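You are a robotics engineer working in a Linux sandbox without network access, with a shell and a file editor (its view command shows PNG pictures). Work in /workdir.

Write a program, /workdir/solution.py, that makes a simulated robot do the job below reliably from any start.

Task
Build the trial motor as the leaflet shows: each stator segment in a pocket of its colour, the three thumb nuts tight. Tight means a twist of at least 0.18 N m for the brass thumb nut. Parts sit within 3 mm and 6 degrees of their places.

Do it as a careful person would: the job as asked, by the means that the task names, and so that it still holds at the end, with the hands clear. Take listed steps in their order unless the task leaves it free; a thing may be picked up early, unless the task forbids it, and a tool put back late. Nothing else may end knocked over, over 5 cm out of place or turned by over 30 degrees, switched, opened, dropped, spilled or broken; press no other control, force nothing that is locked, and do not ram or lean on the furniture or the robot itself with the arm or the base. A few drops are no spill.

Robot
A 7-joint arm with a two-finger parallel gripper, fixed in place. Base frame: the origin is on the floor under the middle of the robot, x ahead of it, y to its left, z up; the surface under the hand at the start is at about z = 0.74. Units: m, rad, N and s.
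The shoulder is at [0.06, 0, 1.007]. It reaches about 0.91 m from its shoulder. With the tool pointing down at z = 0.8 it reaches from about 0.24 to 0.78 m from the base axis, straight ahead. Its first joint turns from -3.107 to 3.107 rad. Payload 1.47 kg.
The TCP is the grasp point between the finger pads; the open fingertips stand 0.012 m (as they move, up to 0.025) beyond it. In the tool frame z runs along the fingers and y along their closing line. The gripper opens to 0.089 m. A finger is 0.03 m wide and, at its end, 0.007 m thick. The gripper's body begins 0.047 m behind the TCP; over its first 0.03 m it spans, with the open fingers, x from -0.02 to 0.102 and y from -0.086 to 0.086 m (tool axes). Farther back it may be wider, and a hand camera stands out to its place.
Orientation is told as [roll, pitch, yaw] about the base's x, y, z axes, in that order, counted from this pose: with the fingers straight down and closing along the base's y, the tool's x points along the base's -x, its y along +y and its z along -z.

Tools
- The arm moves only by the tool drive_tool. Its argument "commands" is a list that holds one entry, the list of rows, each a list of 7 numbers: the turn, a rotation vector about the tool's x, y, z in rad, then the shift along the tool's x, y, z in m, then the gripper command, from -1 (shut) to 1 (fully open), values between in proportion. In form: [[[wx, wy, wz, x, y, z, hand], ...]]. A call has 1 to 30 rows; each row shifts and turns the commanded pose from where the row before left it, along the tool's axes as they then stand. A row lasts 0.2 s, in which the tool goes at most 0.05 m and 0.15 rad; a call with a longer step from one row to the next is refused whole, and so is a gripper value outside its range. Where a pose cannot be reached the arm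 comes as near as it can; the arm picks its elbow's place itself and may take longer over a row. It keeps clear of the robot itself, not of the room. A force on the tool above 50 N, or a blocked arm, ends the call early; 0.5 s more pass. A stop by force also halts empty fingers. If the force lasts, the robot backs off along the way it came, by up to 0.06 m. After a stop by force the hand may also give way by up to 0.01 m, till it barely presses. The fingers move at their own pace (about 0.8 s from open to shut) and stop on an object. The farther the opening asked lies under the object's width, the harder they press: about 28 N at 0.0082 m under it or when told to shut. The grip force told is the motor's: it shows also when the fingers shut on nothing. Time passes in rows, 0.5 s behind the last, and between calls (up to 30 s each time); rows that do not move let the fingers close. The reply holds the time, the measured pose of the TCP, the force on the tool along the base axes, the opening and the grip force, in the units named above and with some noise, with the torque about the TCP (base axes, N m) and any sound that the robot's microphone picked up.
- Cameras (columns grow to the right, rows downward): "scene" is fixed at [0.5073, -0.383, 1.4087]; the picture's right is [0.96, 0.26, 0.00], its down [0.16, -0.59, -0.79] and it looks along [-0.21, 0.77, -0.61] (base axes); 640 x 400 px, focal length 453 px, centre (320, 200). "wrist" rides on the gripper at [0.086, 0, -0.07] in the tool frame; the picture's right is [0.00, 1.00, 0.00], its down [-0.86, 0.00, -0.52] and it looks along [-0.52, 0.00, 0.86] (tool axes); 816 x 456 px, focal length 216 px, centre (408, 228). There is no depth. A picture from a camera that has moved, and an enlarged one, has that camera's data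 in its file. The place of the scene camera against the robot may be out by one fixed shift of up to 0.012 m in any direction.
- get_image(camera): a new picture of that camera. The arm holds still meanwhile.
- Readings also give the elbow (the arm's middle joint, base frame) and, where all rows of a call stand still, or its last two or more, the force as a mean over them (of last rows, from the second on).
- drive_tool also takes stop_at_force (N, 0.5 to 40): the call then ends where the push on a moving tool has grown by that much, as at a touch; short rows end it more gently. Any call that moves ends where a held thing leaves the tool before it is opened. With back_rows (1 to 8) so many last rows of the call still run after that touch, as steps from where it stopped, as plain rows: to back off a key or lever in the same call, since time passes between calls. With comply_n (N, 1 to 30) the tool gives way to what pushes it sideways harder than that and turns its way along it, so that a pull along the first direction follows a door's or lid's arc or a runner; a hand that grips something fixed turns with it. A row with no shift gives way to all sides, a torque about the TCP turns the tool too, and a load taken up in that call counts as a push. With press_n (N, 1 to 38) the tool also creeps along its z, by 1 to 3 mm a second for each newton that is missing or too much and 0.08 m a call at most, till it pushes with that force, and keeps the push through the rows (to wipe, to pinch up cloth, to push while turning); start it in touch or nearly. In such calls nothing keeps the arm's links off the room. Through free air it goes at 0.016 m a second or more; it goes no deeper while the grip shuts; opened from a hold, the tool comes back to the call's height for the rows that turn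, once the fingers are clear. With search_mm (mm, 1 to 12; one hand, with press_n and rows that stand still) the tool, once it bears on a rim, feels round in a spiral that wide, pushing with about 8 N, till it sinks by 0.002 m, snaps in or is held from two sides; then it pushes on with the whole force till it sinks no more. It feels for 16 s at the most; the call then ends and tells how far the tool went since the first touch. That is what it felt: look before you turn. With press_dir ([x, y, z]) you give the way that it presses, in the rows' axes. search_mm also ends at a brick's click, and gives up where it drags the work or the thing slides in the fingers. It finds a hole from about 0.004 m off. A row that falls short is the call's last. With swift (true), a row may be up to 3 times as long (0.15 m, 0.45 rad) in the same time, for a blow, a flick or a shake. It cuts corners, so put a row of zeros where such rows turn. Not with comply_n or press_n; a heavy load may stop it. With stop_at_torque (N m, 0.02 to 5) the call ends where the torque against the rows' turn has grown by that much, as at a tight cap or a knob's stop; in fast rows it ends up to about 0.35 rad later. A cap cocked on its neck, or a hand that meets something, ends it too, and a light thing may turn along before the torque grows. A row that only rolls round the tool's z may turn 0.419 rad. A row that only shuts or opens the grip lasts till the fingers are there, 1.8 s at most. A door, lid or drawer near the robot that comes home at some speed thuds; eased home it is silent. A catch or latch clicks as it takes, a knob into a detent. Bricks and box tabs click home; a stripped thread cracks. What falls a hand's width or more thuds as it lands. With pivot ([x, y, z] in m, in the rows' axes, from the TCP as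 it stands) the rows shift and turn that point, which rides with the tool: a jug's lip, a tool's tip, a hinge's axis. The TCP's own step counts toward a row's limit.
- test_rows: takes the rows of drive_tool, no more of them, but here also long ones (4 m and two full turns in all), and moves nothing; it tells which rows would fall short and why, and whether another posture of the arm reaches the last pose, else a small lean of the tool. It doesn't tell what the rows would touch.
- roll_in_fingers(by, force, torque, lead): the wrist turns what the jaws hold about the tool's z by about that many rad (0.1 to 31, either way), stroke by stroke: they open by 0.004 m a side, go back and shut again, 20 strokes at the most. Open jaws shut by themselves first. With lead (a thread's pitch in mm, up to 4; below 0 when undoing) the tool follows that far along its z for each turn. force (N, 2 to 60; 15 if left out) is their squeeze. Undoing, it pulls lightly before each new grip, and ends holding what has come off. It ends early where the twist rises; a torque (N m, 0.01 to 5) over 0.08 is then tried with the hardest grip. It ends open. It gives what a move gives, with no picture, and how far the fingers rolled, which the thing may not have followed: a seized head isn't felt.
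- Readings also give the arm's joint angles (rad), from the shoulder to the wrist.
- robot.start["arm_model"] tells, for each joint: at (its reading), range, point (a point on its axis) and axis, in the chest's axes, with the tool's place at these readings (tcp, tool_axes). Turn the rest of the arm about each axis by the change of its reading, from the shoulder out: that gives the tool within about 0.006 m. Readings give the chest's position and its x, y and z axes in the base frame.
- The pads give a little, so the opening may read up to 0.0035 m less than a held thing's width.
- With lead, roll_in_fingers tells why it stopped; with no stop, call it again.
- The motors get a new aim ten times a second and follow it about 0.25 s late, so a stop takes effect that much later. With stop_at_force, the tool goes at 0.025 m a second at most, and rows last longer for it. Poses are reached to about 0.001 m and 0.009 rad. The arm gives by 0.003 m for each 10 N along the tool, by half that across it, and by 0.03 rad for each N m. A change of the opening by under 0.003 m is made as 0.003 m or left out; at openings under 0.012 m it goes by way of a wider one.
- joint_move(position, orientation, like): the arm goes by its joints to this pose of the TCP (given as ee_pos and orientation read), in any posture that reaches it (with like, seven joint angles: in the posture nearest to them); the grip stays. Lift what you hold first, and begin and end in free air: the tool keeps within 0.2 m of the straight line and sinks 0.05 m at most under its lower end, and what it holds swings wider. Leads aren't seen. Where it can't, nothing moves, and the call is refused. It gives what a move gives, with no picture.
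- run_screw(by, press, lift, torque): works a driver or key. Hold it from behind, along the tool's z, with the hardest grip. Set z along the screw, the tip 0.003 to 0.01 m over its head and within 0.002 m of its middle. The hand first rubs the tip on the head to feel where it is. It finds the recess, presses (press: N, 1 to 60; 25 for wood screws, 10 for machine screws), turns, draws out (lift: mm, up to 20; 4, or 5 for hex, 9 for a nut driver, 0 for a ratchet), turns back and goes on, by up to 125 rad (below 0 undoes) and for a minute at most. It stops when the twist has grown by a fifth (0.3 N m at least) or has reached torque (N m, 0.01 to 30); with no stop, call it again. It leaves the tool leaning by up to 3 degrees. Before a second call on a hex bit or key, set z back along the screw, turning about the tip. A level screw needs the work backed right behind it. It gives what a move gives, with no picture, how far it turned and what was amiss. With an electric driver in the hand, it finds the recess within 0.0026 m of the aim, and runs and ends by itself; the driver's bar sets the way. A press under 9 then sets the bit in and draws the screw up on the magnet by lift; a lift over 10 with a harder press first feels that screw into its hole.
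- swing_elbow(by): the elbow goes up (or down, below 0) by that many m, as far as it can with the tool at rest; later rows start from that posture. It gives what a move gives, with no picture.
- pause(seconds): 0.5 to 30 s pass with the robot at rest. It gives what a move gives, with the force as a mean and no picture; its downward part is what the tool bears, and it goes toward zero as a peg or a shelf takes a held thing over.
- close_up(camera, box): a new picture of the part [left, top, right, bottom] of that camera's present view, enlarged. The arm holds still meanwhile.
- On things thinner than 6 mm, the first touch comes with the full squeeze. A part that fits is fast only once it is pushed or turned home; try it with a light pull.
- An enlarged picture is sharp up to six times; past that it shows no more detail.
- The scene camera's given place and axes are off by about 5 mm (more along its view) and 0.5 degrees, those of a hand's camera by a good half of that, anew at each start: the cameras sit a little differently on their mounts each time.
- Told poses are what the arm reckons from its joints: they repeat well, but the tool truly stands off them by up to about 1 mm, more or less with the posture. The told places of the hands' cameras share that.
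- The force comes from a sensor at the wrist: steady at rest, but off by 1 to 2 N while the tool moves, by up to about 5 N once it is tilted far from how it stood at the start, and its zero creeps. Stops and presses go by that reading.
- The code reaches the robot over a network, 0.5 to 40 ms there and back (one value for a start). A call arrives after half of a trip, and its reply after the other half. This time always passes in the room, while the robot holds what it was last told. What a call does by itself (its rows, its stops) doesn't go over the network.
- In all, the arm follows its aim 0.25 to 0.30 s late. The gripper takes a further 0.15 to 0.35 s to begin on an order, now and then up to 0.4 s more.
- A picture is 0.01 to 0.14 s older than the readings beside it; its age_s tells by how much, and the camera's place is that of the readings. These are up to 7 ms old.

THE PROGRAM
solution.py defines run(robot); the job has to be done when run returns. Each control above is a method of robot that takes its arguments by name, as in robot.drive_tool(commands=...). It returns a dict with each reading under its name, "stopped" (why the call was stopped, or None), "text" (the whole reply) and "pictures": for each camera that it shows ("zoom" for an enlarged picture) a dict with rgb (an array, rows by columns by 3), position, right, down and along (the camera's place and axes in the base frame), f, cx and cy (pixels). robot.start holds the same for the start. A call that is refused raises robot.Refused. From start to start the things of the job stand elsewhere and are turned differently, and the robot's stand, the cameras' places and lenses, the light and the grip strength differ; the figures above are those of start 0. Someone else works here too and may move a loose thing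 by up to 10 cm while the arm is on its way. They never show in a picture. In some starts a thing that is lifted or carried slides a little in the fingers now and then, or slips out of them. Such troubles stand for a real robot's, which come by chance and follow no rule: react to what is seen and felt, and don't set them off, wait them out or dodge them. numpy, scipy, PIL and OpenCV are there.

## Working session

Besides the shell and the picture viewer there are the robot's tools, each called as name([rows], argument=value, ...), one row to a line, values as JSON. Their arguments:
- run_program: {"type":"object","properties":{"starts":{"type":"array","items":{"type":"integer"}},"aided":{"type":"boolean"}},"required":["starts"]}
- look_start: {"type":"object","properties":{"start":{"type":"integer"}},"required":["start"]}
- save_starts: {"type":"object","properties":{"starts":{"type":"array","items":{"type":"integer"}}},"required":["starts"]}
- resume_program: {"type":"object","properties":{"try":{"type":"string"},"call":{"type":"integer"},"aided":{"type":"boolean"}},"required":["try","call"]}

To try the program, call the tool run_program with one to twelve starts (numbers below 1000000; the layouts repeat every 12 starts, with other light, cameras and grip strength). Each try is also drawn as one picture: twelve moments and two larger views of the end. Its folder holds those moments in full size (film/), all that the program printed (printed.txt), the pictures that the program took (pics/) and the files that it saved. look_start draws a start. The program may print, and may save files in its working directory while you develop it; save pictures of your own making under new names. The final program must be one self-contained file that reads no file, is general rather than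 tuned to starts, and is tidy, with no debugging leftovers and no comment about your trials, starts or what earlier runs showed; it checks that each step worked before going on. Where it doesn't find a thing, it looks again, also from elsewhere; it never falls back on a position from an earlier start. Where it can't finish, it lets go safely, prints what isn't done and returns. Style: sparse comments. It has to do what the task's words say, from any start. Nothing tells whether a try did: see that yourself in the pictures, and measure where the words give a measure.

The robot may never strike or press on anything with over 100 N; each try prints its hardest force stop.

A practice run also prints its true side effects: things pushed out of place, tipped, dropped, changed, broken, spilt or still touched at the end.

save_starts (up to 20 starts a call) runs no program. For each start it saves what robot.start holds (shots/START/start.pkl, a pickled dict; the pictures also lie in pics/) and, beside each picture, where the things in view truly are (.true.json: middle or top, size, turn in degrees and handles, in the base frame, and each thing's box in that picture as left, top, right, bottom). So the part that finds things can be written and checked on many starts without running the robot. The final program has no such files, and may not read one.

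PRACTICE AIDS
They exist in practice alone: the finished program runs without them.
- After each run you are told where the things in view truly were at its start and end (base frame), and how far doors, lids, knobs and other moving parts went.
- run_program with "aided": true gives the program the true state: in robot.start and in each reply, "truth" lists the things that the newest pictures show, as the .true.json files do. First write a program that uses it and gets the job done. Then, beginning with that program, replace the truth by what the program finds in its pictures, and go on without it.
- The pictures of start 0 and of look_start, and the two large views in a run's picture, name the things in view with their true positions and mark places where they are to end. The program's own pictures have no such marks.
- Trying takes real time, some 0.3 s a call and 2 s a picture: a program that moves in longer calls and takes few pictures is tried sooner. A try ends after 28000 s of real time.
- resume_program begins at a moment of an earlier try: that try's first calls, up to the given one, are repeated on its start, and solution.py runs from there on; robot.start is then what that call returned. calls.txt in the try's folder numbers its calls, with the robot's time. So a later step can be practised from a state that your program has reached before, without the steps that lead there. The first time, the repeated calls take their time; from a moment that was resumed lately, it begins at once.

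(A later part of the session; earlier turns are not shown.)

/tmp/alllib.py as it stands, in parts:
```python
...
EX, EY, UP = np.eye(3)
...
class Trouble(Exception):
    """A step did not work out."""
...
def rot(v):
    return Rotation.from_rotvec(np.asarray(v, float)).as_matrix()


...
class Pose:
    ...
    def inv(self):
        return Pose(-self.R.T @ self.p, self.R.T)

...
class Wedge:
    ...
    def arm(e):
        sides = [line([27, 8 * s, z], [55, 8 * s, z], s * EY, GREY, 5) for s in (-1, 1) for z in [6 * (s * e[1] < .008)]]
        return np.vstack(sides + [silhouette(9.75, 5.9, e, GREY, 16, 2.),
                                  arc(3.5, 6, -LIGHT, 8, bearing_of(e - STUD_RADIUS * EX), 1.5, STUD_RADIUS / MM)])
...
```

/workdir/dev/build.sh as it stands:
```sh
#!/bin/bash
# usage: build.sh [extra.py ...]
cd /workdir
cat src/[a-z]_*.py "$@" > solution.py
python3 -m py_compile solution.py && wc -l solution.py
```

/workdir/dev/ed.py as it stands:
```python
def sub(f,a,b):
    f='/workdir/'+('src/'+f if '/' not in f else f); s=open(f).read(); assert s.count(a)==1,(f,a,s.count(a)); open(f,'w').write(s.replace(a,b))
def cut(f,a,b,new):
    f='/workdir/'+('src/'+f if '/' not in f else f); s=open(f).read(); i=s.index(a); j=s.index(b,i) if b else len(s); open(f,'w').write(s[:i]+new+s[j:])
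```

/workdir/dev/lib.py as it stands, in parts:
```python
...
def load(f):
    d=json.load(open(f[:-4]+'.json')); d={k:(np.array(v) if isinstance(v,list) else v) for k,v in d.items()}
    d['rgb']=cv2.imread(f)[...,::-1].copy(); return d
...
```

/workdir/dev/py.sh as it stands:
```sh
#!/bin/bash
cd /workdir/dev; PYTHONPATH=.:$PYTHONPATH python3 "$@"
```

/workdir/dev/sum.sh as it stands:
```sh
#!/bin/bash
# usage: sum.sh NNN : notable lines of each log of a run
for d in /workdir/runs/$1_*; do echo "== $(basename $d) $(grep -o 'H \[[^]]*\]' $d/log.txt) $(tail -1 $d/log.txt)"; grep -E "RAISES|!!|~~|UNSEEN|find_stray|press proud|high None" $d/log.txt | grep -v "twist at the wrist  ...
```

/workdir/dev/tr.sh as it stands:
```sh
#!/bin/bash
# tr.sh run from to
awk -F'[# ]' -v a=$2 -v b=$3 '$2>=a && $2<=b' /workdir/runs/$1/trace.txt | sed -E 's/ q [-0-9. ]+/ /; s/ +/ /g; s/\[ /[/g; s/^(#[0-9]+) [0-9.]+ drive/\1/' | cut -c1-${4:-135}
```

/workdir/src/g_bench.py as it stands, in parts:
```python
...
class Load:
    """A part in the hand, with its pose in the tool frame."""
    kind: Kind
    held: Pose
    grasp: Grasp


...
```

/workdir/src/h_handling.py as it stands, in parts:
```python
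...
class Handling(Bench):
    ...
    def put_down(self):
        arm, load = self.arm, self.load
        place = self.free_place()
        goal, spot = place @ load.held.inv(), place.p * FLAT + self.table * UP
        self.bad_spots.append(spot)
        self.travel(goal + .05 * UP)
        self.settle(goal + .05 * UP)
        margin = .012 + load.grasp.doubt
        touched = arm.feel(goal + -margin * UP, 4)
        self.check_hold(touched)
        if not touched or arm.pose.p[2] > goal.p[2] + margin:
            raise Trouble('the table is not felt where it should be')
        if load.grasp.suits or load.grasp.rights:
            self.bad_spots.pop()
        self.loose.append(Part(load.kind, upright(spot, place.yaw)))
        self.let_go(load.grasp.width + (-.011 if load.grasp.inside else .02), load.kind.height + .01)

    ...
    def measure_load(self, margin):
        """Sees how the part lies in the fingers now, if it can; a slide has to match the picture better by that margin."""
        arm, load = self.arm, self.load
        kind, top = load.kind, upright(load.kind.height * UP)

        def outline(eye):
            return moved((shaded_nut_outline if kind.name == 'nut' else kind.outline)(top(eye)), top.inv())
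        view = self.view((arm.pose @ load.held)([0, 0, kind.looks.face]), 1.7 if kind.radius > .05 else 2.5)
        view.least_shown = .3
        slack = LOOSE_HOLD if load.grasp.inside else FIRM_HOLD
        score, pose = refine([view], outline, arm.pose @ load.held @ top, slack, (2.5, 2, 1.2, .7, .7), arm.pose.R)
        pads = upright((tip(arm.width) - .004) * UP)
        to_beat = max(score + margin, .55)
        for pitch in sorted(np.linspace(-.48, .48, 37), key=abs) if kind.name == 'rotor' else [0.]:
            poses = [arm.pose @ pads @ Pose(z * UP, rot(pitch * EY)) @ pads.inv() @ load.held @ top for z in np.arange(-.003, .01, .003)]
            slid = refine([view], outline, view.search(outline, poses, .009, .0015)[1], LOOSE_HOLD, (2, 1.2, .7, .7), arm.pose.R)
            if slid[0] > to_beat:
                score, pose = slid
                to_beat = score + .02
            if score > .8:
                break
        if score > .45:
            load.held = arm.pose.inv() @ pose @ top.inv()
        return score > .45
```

run_program(starts=[1008,1009,1012,1013,1014,1015,1016,1017])

```text
start 1008: the program ran to its end; ended at 1443 s after 572 calls; force stops 0; side effects: none; picture: runs/046_start1008/film.png
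truly, at the start (base frame, m): trial motor housing middle [0.308, 0.449, 0.794], turned -45.0 degrees; red stator segment middle [0.45, 0.518, 0.762], turned -33.0 degrees; yellow stator segment middle [0.125, 0.451, 0.762], turned -56.0 degrees; blue stator segment middle [0.125, 0.668, 0.762], turned -125.0 degrees; red stator segment middle [0.214, 0.609, 0.762], turned -87.0 degrees; yellow stator segment middle [0.214, 0.704, 0.762], turned -7.0 degrees; blue stator segment middle [-0.052, 0.567, 0.762], turned -65.0 degrees; red stator segment middle [0.091, 0.533, 0.762], turned 35.0 degrees; yellow stator segment middle [0.347, 0.639, 0.762], turned -59.0 degrees; blue stator segment middle [0.052, 0.685, 0.762], turned -120.0 degrees; motor bearing middle [0.02, 0.504, 0.748], turned 162.0 degrees; motor bearing middle [0.237, 0.367, 0.748], turned 118.0 degrees; magnet rotor middle [0.629, 0.214, 0.799], turned 55.0 degrees; terminal ring middle [0.338, 0.265, 0.749], turned 153.0 degrees; three-armed end shield middle [0.507, 0.388, 0.749], turned 25.0 degrees; white spacer middle [0.463, 0.162, 0.748], turned 165.0 degrees
truly, at the end (base frame, m): trial motor housing middle [0.308, 0.449, 0.794], turned -45.0 degrees; red stator segment middle [0.336, 0.478, 0.792], turned -46.0 degrees; yellow stator segment middle [0.34, 0.426, 0.792], turned -125.0 degrees; blue stator segment middle [0.29, 0.412, 0.792], turned 155.0 degrees; red stator segment middle [0.318, 0.41, 0.792], turned -165.0 degrees; yellow stator segment middle [0.27, 0.432, 0.792], turned 115.0 degrees; blue stator segment middle [0.348, 0.453, 0.792], turned -85.0 degrees; red stator segment middle [0.268, 0.46, 0.792], turned 75.0 degrees; yellow stator segment middle [0.311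, 0.49, 0.792], turned -5.0 degrees; blue stator segment middle [0.284, 0.482, 0.792], turned 35.0 degrees; motor bearing middle [0.308, 0.449, 0.852], turned 135.0 degrees; magnet rotor middle [0.308, 0.449, 0.819], turned 104.0 degrees; terminal ring middle [0.298, 0.441, 0.822], turned -165.0 degrees; three-armed end shield middle [0.305, 0.462, 0.843], turned 75.0 degrees; white spacer middle [0.346, 0.394, 0.826], turned -36.0 degrees; brass thumb nut middle [0.346, 0.394, 0.848], turned 54.0 degrees
The motor is built, and its nuts are tight.

start 1009: the program ran to its end; ended at 415 s after 208 calls; force stops 0; side effects: tm segment is still touched; picture: runs/046_start1009/film.png
truly, at the start (base frame, m): trial motor housing middle [0.535, 0.15, 0.794], turned -90.0 degrees; red stator segment middle [0.42, 0.212, 0.762], turned -99.0 degrees; yellow stator segment middle [0.383, 0.305, 0.762], turned -13.0 degrees; blue stator segment middle [0.502, 0.421, 0.762], turned -105.0 degrees; red stator segment middle [0.569, 0.39, 0.762], turned 73.0 degrees; yellow stator segment middle [0.426, 0.424, 0.762], turned -61.0 degrees; blue stator segment middle [0.607, 0.588, 0.762], turned 0.0 degrees; red stator segment middle [0.411, 0.585, 0.762], turned -130.0 degrees; yellow stator segment middle [0.461, 0.318, 0.762], turned -121.0 degrees; blue stator segment middle [0.653, 0.437, 0.762], turned 59.0 degrees; motor bearing middle [0.645, 0.244, 0.748], turned 135.0 degrees; motor bearing middle [0.339, 0.195, 0.748], turned 38.0 degrees; magnet rotor middle [0.811, -0.165, 0.799], turned -84.0 degrees; terminal ring middle [0.392, 0.06, 0.749], turned 0.0 degrees; three-armed end shield middle [0.58, -0.021, 0.749], turned -162.0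 degrees; white spacer middle [0.648, -0.147, 0.748], turned 160.0 degrees
truly, at the end (base frame, m): trial motor housing middle [0.535, 0.15, 0.794], turned -90.0 degrees; red stator segment middle [0.363, 0.383, 0.762], turned -109.0 degrees; yellow stator segment middle [0.383, 0.305, 0.762], turned -13.0 degrees; blue stator segment middle [0.502, 0.421, 0.762], turned -105.0 degrees; red stator segment middle [0.515, 0.185, 0.792], turned 30.0 degrees; yellow stator segment middle [0.426, 0.424, 0.762], turned -61.0 degrees; blue stator segment middle [0.607, 0.588, 0.762], turned 0.0 degrees; red stator segment middle [0.515, 0.114, 0.792], turned 150.0 degrees; yellow stator segment middle [0.461, 0.318, 0.762], turned -121.0 degrees; blue stator segment middle [0.653, 0.437, 0.762], turned 59.0 degrees; motor bearing middle [0.645, 0.244, 0.748], turned 135.0 degrees; motor bearing middle [0.536, 0.15, 0.77], turned -23.0 degrees; magnet rotor middle [0.811, -0.165, 0.799], turned -84.0 degrees; terminal ring middle [0.392, 0.06, 0.749], turned 0.0 degrees; three-armed end shield middle [0.58, -0.021, 0.749], turned -162.0 degrees; white spacer middle [0.648, -0.147, 0.748], turned 160.0 degrees
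Trying again, as the table is not felt where it should be.
Trying again, as the table is not felt where it should be.
Trying again, as the table is not felt where it should be.
Trying again, as the table is not felt where it should be.
Trying again, as the table is not felt where it should be.
Trying again, as the table is not felt where it should be.
Trying again, as the table is not felt where it should be.
Trying again, as the table is not felt where it should be.
Trying again, as the table is not felt where it should be.
Trying again, as the table is not felt where it should be.
Trying again, as the table is not felt where it should be.
Trying again, as the table is not felt where it should be.
Trying again, as the table is not felt where it should be.
Trying again, as the table is not felt where it should be.
Trying again, as the table is not felt where it should be.
Trying again, as the table is not felt where it should be.
Stopped, as the step with the red keeps failing. Not done: red, yellow, yellow, yellow, blue, blue, blue, rotor, ring, spacer, spacer, spacer, shield, bearing, nut, nut, nut, the last check of the nuts.
The hand is not clear yet, as the table is not felt where it should be.
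The hand is not clear yet, as the table is not felt where it should be.
The hand is not clear yet, as the table is not felt where it should be.
The hand is not clear yet, as the table is not felt where it should be.

start 1012: the program ran to its end; ended at 1571 s after 646 calls; force stops 0; side effects: none; picture: runs/046_start1012/film.png
truly, at the start (base frame, m): trial motor housing middle [0.484, 0.343, 0.794], turned -45.0 degrees; red stator segment middle [0.339, 0.413, 0.762], turned -72.0 degrees; yellow stator segment middle [0.213, 0.519, 0.762], turned -130.0 degrees; blue stator segment middle [0.324, 0.263, 0.762], turned -44.0 degrees; red stator segment middle [0.603, 0.466, 0.762], turned -136.0 degrees; yellow stator segment middle [0.193, 0.459, 0.762], turned -129.0 degrees; blue stator segment middle [0.103, 0.446, 0.762], turned 134.0 degrees; red stator segment middle [0.368, 0.565, 0.762], turned -141.0 degrees; yellow stator segment middle [0.489, 0.516, 0.762], turned 56.0 degrees; blue stator segment middle [0.324, 0.609, 0.762], turned 2.0 degrees; motor bearing middle [0.569, 0.418, 0.748], turned -106.0 degrees; motor bearing middle [0.386, 0.46, 0.748], turned 59.0 degrees; magnet rotor middle [0.874, 0.324, 0.799], turned -164.0 degrees; terminal ring middle [0.542, 0.129, 0.749], turned -55.0 degrees; three-armed end shield middle [0.704, 0.262, 0.749], turned -62.0 degrees; white spacer middle [0.724, -0.041, 0.748], turned -99.0 degrees
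truly, at the end (base frame, m): trial motor housing middle [0.484, 0.343, 0.794], turned -45.0 degrees; red stator segment middle [0.513, 0.372, 0.792], turned -45.0 degrees; yellow stator segment middle [0.447, 0.326, 0.792], turned 115.0 degrees; blue stator segment middle [0.525, 0.346, 0.792], turned -85.0 degrees; red stator segment middle [0.445, 0.354, 0.792], turned 75.0 degrees; yellow stator segment middle [0.518, 0.32, 0.792], turned -125.0 degrees; blue stator segment middle [0.467, 0.307, 0.792], turned 155.0 degrees; red stator segment middle [0.495, 0.303, 0.792], turned -165.0 degrees; yellow stator segment middle [0.488, 0.384, 0.792], turned -5.0 degrees; blue stator segment middle [0.461, 0.376, 0.792], turned 35.0 degrees; motor bearing middle [0.485, 0.343, 0.852], turned -110.0 degrees; magnet rotor middle [0.485, 0.343, 0.819], turned -133.0 degrees; terminal ring middle [0.496, 0.339, 0.822], turned -45.0 degrees; three-armed end shield middle [0.497, 0.339, 0.843], turned -45.0 degrees; white spacer middle [0.523, 0.288, 0.826], turned 8.0 degrees; brass thumb nut middle [0.523, 0.288, 0.848], turned -180.0 degrees
The motor is built, and its nuts are tight.

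start 1013: the program ran to its end; ended at 1556 s after 648 calls; force stops 0; side effects: none; picture: runs/046_start1013/film.png
truly, at the start (base frame, m): trial motor housing middle [0.449, 0.449, 0.794], turned -45.0 degrees; red stator segment middle [0.292, 0.51, 0.762], turned 128.0 degrees; yellow stator segment middle [0.173, 0.702, 0.762], turned 10.0 degrees; blue stator segment middle [0.401, 0.794, 0.762], turned 98.0 degrees; red stator segment middle [0.106, 0.622, 0.762], turned 162.0 degrees; yellow stator segment middle [0.337, 0.619, 0.762], turned 100.0 degrees; blue stator segment middle [0.476, 0.64, 0.762], turned -105.0 degrees; red stator segment middle [0.35, 0.386, 0.762], turned 20.0 degrees; yellow stator segment middle [0.324, 0.722, 0.762], turned 125.0 degrees; blue stator segment middle [0.126, 0.536, 0.762], turned -103.0 degrees; motor bearing middle [0.253, 0.399, 0.748], turned 95.0 degrees; motor bearing middle [0.361, 0.291, 0.748], turned -135.0 degrees; magnet rotor middle [0.853, 0.196, 0.764], turned -125.0 degrees; terminal ring middle [0.555, 0.22, 0.749], turned 35.0 degrees; three-armed end shield middle [0.708, 0.354, 0.749], turned 36.0 degrees; white spacer middle [0.651, 0.143, 0.748], turned -12.0 degrees
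truly, at the end (base frame, m): trial motor housing middle [0.449, 0.449, 0.794], turned -45.0 degrees; red stator segment middle [0.477, 0.478, 0.792], turned -45.0 degrees; yellow stator segment middle [0.453, 0.49, 0.792], turned -5.0 degrees; blue stator segment middle [0.425, 0.483, 0.792], turned 34.0 degrees; red stator segment middle [0.459, 0.409, 0.792], turned -165.0 degrees; yellow stator segment middle [0.412, 0.432, 0.792], turned 116.0 degrees; blue stator segment middle [0.431, 0.412, 0.792], turned 155.0 degrees; red stator segment middle [0.41, 0.459, 0.792], turned 75.0 degrees; yellow stator segment middle [0.482, 0.426, 0.792], turned -125.0 degrees; blue stator segment middle [0.49, 0.453, 0.792], turned -85.0 degrees; motor bearing middle [0.449, 0.45, 0.852], turned 89.0 degrees; magnet rotor middle [0.45, 0.45, 0.819], turned 5.0 degrees; terminal ring middle [0.447, 0.46, 0.822], turned 75.0 degrees; three-armed end shield middle [0.447, 0.462, 0.843], turned 75.0 degrees; white spacer middle [0.487, 0.395, 0.826], turned -81.0 degrees; brass thumb nut middle [0.382, 0.443, 0.848], turned 170.0 degrees
The motor is built, and its nuts are tight.

start 1014: the program ran to its end; ended at 1672 s after 710 calls; force stops 0; side effects: none; picture: runs/046_start1014/film.png
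truly, at the start (base frame, m): trial motor housing middle [0.378, 0.449, 0.794], turned -45.0 degrees; red stator segment middle [0.221, 0.427, 0.762], turned -35.0 degrees; yellow stator segment middle [0.294, 0.251, 0.762], turned -129.0 degrees; blue stator segment middle [0.015, 0.661, 0.762], turned -30.0 degrees; red stator segment middle [0.333, 0.675, 0.762], turned 76.0 degrees; yellow stator segment middle [0.175, 0.39, 0.762], turned -96.0 degrees; blue stator segment middle [0.445, 0.589, 0.762], turned 31.0 degrees; red stator segment middle [0.16, 0.811, 0.762], turned 131.0 degrees; yellow stator segment middle [0.258, 0.725, 0.762], turned 5.0 degrees; blue stator segment middle [0.484, 0.542, 0.762], turned -9.0 degrees; motor bearing middle [0.281, 0.346, 0.748], turned -173.0 degrees; motor bearing middle [0.16, 0.53, 0.748], turned 113.0 degrees; magnet rotor middle [0.788, 0.199, 0.764], turned -119.0 degrees; terminal ring middle [0.431, 0.208, 0.749], turned -177.0 degrees; three-armed end shield middle [0.573, 0.37, 0.749], turned -73.0 degrees; white spacer middle [0.724, 0.355, 0.748], turned -71.0 degrees
truly, at the end (base frame, m): trial motor housing middle [0.378, 0.449, 0.794], turned -45.0 degrees; red stator segment middle [0.407, 0.478, 0.792], turned -45.0 degrees; yellow stator segment middle [0.411, 0.426, 0.792], turned -125.0 degrees; blue stator segment middle [0.419, 0.453, 0.792], turned -85.0 degrees; red stator segment middle [0.339, 0.459, 0.792], turned 75.0 degrees; blue stator segment middle [0.355, 0.483, 0.792], turned 35.0 degrees; red stator segment middle [0.389, 0.41, 0.792], turned -164.0 degrees; yellow stator segment middle [0.341, 0.432, 0.792], turned 115.0 degrees; blue stator segment middle [0.361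, 0.412, 0.792], turned 155.0 degrees; motor bearing middle [0.378, 0.449, 0.852], turned 84.0 degrees; magnet rotor middle [0.378, 0.449, 0.819], turned -139.0 degrees; terminal ring middle [0.369, 0.44, 0.822], turned -165.0 degrees; three-armed end shield middle [0.39, 0.445, 0.843], turned -45.0 degrees; brass thumb nut middle [0.407, 0.51, 0.848], turned 151.0 degrees; brass thumb nut middle [0.311, 0.443, 0.848], turned -94.0 degrees; brass thumb nut middle [0.417, 0.394, 0.848], turned -69.0 degrees
Trying again, as the nut has left the fingers.
Trying again, as the nut has left the fingers.
The motor is built, and its nuts are tight.

start 1015: the program ran to its end; ended at 1577 s after 666 calls; force stops 0; side effects: none; picture: runs/046_start1015/film.png
truly, at the start (base frame, m): trial motor housing middle [0.414, 0.414, 0.794], turned -45.0 degrees; red stator segment middle [0.238, 0.634, 0.762], turned 121.0 degrees; yellow stator segment middle [0.321, 0.57, 0.762], turned 26.0 degrees; blue stator segment middle [0.502, 0.554, 0.762], turned -83.0 degrees; red stator segment middle [0.313, 0.287, 0.762], turned -131.0 degrees; yellow stator segment middle [0.433, 0.667, 0.762], turned 62.0 degrees; blue stator segment middle [0.137, 0.629, 0.762], turned 50.0 degrees; red stator segment middle [0.281, 0.382, 0.762], turned 45.0 degrees; yellow stator segment middle [0.027, 0.658, 0.762], turned 42.0 degrees; blue stator segment middle [0.184, 0.516, 0.762], turned 130.0 degrees; motor bearing middle [0.035, 0.563, 0.748], turned 45.0 degrees; motor bearing middle [0.574, 0.285, 0.748], turned 141.0 degrees; magnet rotor middle [0.69, 0.284, 0.799], turned -120.0 degrees; terminal ring middle [0.47, 0.207, 0.749], turned -30.0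 degrees; three-armed end shield middle [0.606, 0.422, 0.749], turned -113.0 degrees; white spacer middle [0.645, 0.137, 0.748], turned 85.0 degrees
truly, at the end (base frame, m): trial motor housing middle [0.414, 0.414, 0.794], turned -45.0 degrees; red stator segment middle [0.442, 0.442, 0.792], turned -45.0 degrees; yellow stator segment middle [0.376, 0.396, 0.792], turned 115.0 degrees; blue stator segment middle [0.453, 0.417, 0.792], turned -85.0 degrees; red stator segment middle [0.424, 0.375, 0.792], turned -165.0 degrees; yellow stator segment middle [0.447, 0.39, 0.792], turned -125.0 degrees; blue stator segment middle [0.391, 0.446, 0.792], turned 35.0 degrees; red stator segment middle [0.374, 0.424, 0.792], turned 75.0 degrees; yellow stator segment middle [0.417, 0.454, 0.792], turned -5.0 degrees; blue stator segment middle [0.396, 0.376, 0.792], turned 156.0 degrees; motor bearing middle [0.413, 0.414, 0.852], turned 7.0 degrees; magnet rotor middle [0.414, 0.414, 0.819], turned -96.0 degrees; terminal ring middle [0.426, 0.41, 0.822], turned -45.0 degrees; three-armed end shield middle [0.404, 0.406, 0.843], turned -165.0 degrees; brass thumb nut middle [0.442, 0.474, 0.848], turned 111.0 degrees; brass thumb nut middle [0.452, 0.359, 0.848], turned 71.0 degrees
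Trying again, as the yellow is not between the fingers.
Trying again, as the blue has left the fingers.
The motor is built, and its nuts are tight.

start 1016: the program ran to its end; ended at 1400 s after 569 calls; force stops 0; side effects: none; picture: runs/046_start1016/film.png
truly, at the start (base frame, m): trial motor housing middle [0.535, 0.15, 0.794], turned -90.0 degrees; red stator segment middle [0.391, 0.238, 0.762], turned -167.0 degrees; yellow stator segment middle [0.393, 0.515, 0.762], turned -66.0 degrees; blue stator segment middle [0.7, 0.511, 0.762], turned -126.0 degrees; red stator segment middle [0.398, 0.361, 0.762], turned 118.0 degrees; yellow stator segment middle [0.412, 0.446, 0.762], turned 128.0 degrees; blue stator segment middle [0.329, 0.266, 0.762], turned -111.0 degrees; red stator segment middle [0.507, 0.293, 0.762], turned -22.0 degrees; yellow stator segment middle [0.616, 0.442, 0.762], turned 127.0 degrees; blue stator segment middle [0.601, 0.291, 0.762], turned -130.0 degrees; motor bearing middle [0.691, 0.343, 0.748], turned -75.0 degrees; motor bearing middle [0.578, 0.366, 0.748], turned 47.0 degrees; magnet rotor middle [0.367, 0.045, 0.799], turned 28.0 degrees; terminal ring middle [0.463, -0.117, 0.749], turned 2.0 degrees; three-armed end shield middle [0.643, -0.043, 0.749], turned -118.0 degrees; white spacer middle [0.538, -0.228, 0.748], turned -30.0 degrees
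truly, at the end (base frame, m): trial motor housing middle [0.535, 0.15, 0.794], turned -90.0 degrees; red stator segment middle [0.515, 0.185, 0.792], turned 30.0 degrees; yellow stator segment middle [0.542, 0.109, 0.792], turned -170.0 degrees; blue stator segment middle [0.542, 0.189, 0.792], turned -10.0 degrees; red stator segment middle [0.515, 0.115, 0.792], turned 150.0 degrees; yellow stator segment middle [0.496, 0.164, 0.792], turned 70.0 degrees; blue stator segment middle [0.566, 0.124, 0.792], turned -130.0 degrees; red stator segment middle [0.575, 0.15, 0.792], turned -90.0 degrees; blue stator segment middle [0.497, 0.136, 0.792], turned 110.0 degrees; motor bearing middle [0.536, 0.15, 0.852], turned 25.0 degrees; magnet rotor middle [0.536, 0.15, 0.819], turned 38.0 degrees; terminal ring middle [0.542, 0.16, 0.822], turned 30.0 degrees; three-armed end shield middle [0.542, 0.138, 0.843], turned -90.0 degrees; white spacer middle [0.484, 0.193, 0.826], turned 19.0 degrees; white spacer middle [0.524, 0.084, 0.826], turned 66.0 degrees; brass thumb nut middle [0.484, 0.193, 0.848], turned -157.0 degrees
The motor is built, and its nuts are tight.

start 1017: the program ran to its end; ended at 1577 s after 639 calls; force stops 0; side effects: none; picture: runs/046_start1017/film.png
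truly, at the start (base frame, m): trial motor housing middle [0.449, 0.308, 0.794], turned -45.0 degrees; red stator segment middle [0.539, 0.501, 0.762], turned -23.0 degrees; yellow stator segment middle [0.202, 0.599, 0.762], turned 13.0 degrees; blue stator segment middle [0.313, 0.519, 0.762], turned 129.0 degrees; red stator segment middle [0.581, 0.423, 0.762], turned 39.0 degrees; yellow stator segment middle [0.242, 0.504, 0.762], turned 30.0 degrees; blue stator segment middle [0.124, 0.418, 0.762], turned -175.0 degrees; red stator segment middle [0.119, 0.577, 0.762], turned 20.0 degrees; yellow stator segment middle [0.392, 0.448, 0.762], turned -146.0 degrees; blue stator segment middle [0.194, 0.341, 0.762], turned 38.0 degrees; motor bearing middle [0.151, 0.507, 0.748], turned 105.0 degrees; motor bearing middle [0.341, 0.206, 0.748], turned 152.0 degrees; magnet rotor middle [0.64, -0.07, 0.799], turned 6.0 degrees; terminal ring middle [0.474, 0.077, 0.749], turned -10.0 degrees; three-armed end shield middle [0.658, 0.209, 0.749], turned -29.0 degrees; white spacer middle [0.709, 0.092, 0.748], turned 141.0 degrees
truly, at the end (base frame, m): trial motor housing middle [0.449, 0.308, 0.794], turned -45.0 degrees; red stator segment middle [0.478, 0.336, 0.792], turned -45.0 degrees; blue stator segment middle [0.431, 0.27, 0.792], turned 155.0 degrees; red stator segment middle [0.46, 0.268, 0.792], turned -165.0 degrees; yellow stator segment middle [0.411, 0.291, 0.792], turned 115.0 degrees; blue stator segment middle [0.426, 0.341, 0.792], turned 35.0 degrees; red stator segment middle [0.41, 0.318, 0.792], turned 75.0 degrees; yellow stator segment middle [0.482, 0.285, 0.792], turned -125.0 degrees; blue stator segment middle [0.49, 0.311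, 0.792], turned -85.0 degrees; motor bearing middle [0.45, 0.308, 0.852], turned 60.0 degrees; magnet rotor middle [0.45, 0.308, 0.819], turned 46.0 degrees; terminal ring middle [0.446, 0.321, 0.822], turned 75.0 degrees; three-armed end shield middle [0.462, 0.304, 0.843], turned -45.0 degrees; white spacer middle [0.488, 0.253, 0.826], turned 27.0 degrees; brass thumb nut middle [0.382, 0.302, 0.848], turned 24.0 degrees; brass thumb nut middle [0.477, 0.368, 0.848], turned 53.0 degrees
Trying again, as the blue has left the fingers.
Trying again, as the bearing has left the fingers.
Trying again, as the nut is not between the fingers.
The motor is built, and its nuts are tight.
```

```bash
cd /workdir; grep -n "RAISES" runs/046_start1009/log.txt | head -1; grep -B6 -A4 -m1 "RAISES" runs/046_start1009/log.txt | cut -c1-170; n=$(grep -m1 RAISES runs/046_start1009/log.txt | sed 's/#\([0-9]*\) .*/\1/'); dev/tr.sh 046_start1009 $((n-8)) $((n+8)) | cut -c1-130; dev/sum.sh 046 120 3 | grep -v 1009
```

```text
36:#140 t255 put_down RAISES the table is not felt where it should be [383.7 218.5 802.1] w35.4
#123 t224 foot 40.5 F[-2.5 -0.8  1.7]
#126 t227 inspect red 0.92 high 0.5 
#130 ---- red
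#132 t238 notice yel100(383,304) red95(419,212) yel87(461,316) | 17
#132 t238 approach red95(419,212) lean 0.00 tw -2.1 cost 1.0 open 51 suits 0 rights () 
#137 t247 take w35.4 F[ 0.3  0.  -1.8] q[ 0.3 -0.  -2.1]
#140 t255 put_down RAISES the table is not felt where it should be [383.7 218.5 802.1] w35.4
#146 t266 put_down RAISES the table is not felt where it should be [569.2 346.2 802. ] w35.4
#149 t273 put_down RAISES the table is not felt where it should be [649.9 358.7 802.1] w35.4
#155 t284 put_down RAISES the table is not felt where it should be [519.7 519.1 802. ] w35.4
#158 t292 put_down RAISES the table is not felt where it should be [438.1 520.7 801.9] w35.4
#133 3 [429.2 212.9 817.1] [0. 0.1 -29.8] F [-0.2 -0.2 -0.1] T [3. -4. 1.] w51.7 g0 
#134 2 [429.1 212.9 817.1] [0. 0.1 -29.3] F [0. -0.2 -0.1] T [3. -1. 1.] w51.7 g0 
#135 11 [429. 212.5 789.8] [0. 0.1 -29.3] F [-0.2 -0.4 0.3] T [6. -4. 0.] w51.7 g0 
#136 1 [429. 212.5 789.9] [0. 0.1 -29.3] F [0. -0.5 0.5] T [4. 2. 1.] w35.4 g28 
#137 6 [428.5 213.1 815.5] [0. 0.1 -29.3] F [0.3 0. -1.8] T [0. 3. 1.] w35.4 g27 
#138 11 [383.5 217.4 839.8] [0.2 -0.1 -55.1] F [-0.1 -0.4 -1.7] T [6. -3. 0.] w35.4 g28 
#139 2 [383.1 218.5 839.6] [0. 0.3 -55.9] F [0.3 -0.2 -1.9] T [2. 3. 1.] w35.4 g28 
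#140 25 [383.7 218.5 802.1] [0. 0.3 -55.9] F [0.2 -0.1 -1.5] T [2. -2. 1.] w35.4 g28 stopped in row 17: the force on the tool chan
#141 13 [568.2 345. 838.7] [-0.1 0. -55.4] F [0. 0.1 -1.7] T [-2. -3. 1.] w35.4 g28 
#142 2 [569.8 345.8 840.5] [-0.1 0. -55.9] F [0.3 0.1 -1.7] T [-2. 3. 1.] w35.4 g28 
#143 2 [568.2 344.9 839.9] [0.3 0.3 -55.4] F [0.3 0.2 -1.8] T [-2. 2. 1.] w35.4 g28 
#144 2 [569.7 345.6 839.3] [-0.1 0. -55.9] F [0. 0. -1.5] T [-1. -2. 1.] w35.4 g28 
#145 2 [568.1 344.7 840.1] [-0.1 0. -55.4] F [-0.1 -0.1 -1.7] T [1. -3. 1.] w35.4 g27 
#146 25 [569.2 346.2 802. ] [0. 0. -55.5] F [0.4 -0.3 -0.1] T [8. 2. 0.] w35.4 g28 stopped in row 18: the force on the tool change
#147 10 [648.6 357.2 839.6] [-0.2 0.3 -58.2] F [0.2 0. -1.8] T [1. 0. 0.] w35.4 g28 
#148 2 [649.5 358.5 839.7] [0.1 -0.1 -58.7] F [0. 0.1 -2.1] T [-2. -2. 1.] w35.4 g28 
== 046_start1008 H [307.  447.9 739.8] cpu 41
#140 t255 put_down RAISES the table is not felt where it should be [383.7 218.5 802.1] w35.4
#146 t266 put_down RAISES the table is not felt where it should be [569.2 346.2 802. ] w35.4
#149 t273 put_down RAISES the table is not felt where it should be [649.9 358.7 802.1] w35.4
== 046_start1012 H [483.1 342.9 739.2] cpu 86
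== 046_start1013 H [450.  449.1 739.5] cpu 48
== 046_start1014 H [376.9 450.1 739.7] cpu 68
#248 t450 inspect blue 0.18 high None 
   ~~ #621 heard: thud
#628 t1200 find_stray [470.1 375.4 738.9] size [28.3 22.6 28.1] 
== 046_start1015 H [413.  412.8 739. ] cpu 47
#198 t346 take RAISES the yellow is not between the fingers [433.7 666.3 789. ] w45.9
== 046_start1016 H [534.2 149.8 739.2] cpu 49
#129 t226 inspect red 0.11 high None 
== 046_start1017 H [448.3 307.8 740.6] cpu 50
#249 t436 inspect blue 0.18 high None 
   ~~ #450 heard: thud
#462 t803 find_stray [372.8 421.3 751.6] size [21.7 33.8 33.4] 
```

```bash
cd /workdir; cat > dev/e1.py <<'E'
from ed import *
sub('g_bench.py','''    """A part in the hand, with its pose in the tool frame."""
    kind: Kind
    held: Pose
    grasp: Grasp
''','''    """A part in the hand, with its pose in the tool frame and how far it may have slid from there."""
    kind: Kind
    held: Pose
    grasp: Grasp
    slide: float = .012
''')
sub('h_handling.py','margin = .012 + load.grasp.doubt','margin = load.slide + load.grasp.doubt')
sub('h_handling.py','''            raise Trouble('the table is not felt''','''            load.slide = min(load.slide + .012, .05)
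            raise Trouble('the table is not felt''')
sub('h_handling.py','''            poses = [arm.pose @ pads @ Pose(z * UP, rot(pitch * EY)) @ pads.inv() @ load.held @ top for z in np.arange(-.003, .01, .003)]
''','''            poses = [arm.pose @ pads @ Pose(z * UP, rot(pitch * EY)) @ pads.inv() @ load.held @ top for z in slides]
''')
sub('h_handling.py','''        to_beat = max(score + margin, .55)
''','''        to_beat, slides = max(score + margin, .55), np.arange(-.003, .019 if kind.name == 'rotor' else .01, .003)
''')
E
dev/py.sh e1.py; dev/build.sh dev/log.py; cp -r src dev/old/src8
```

```text
2018 solution.py
```

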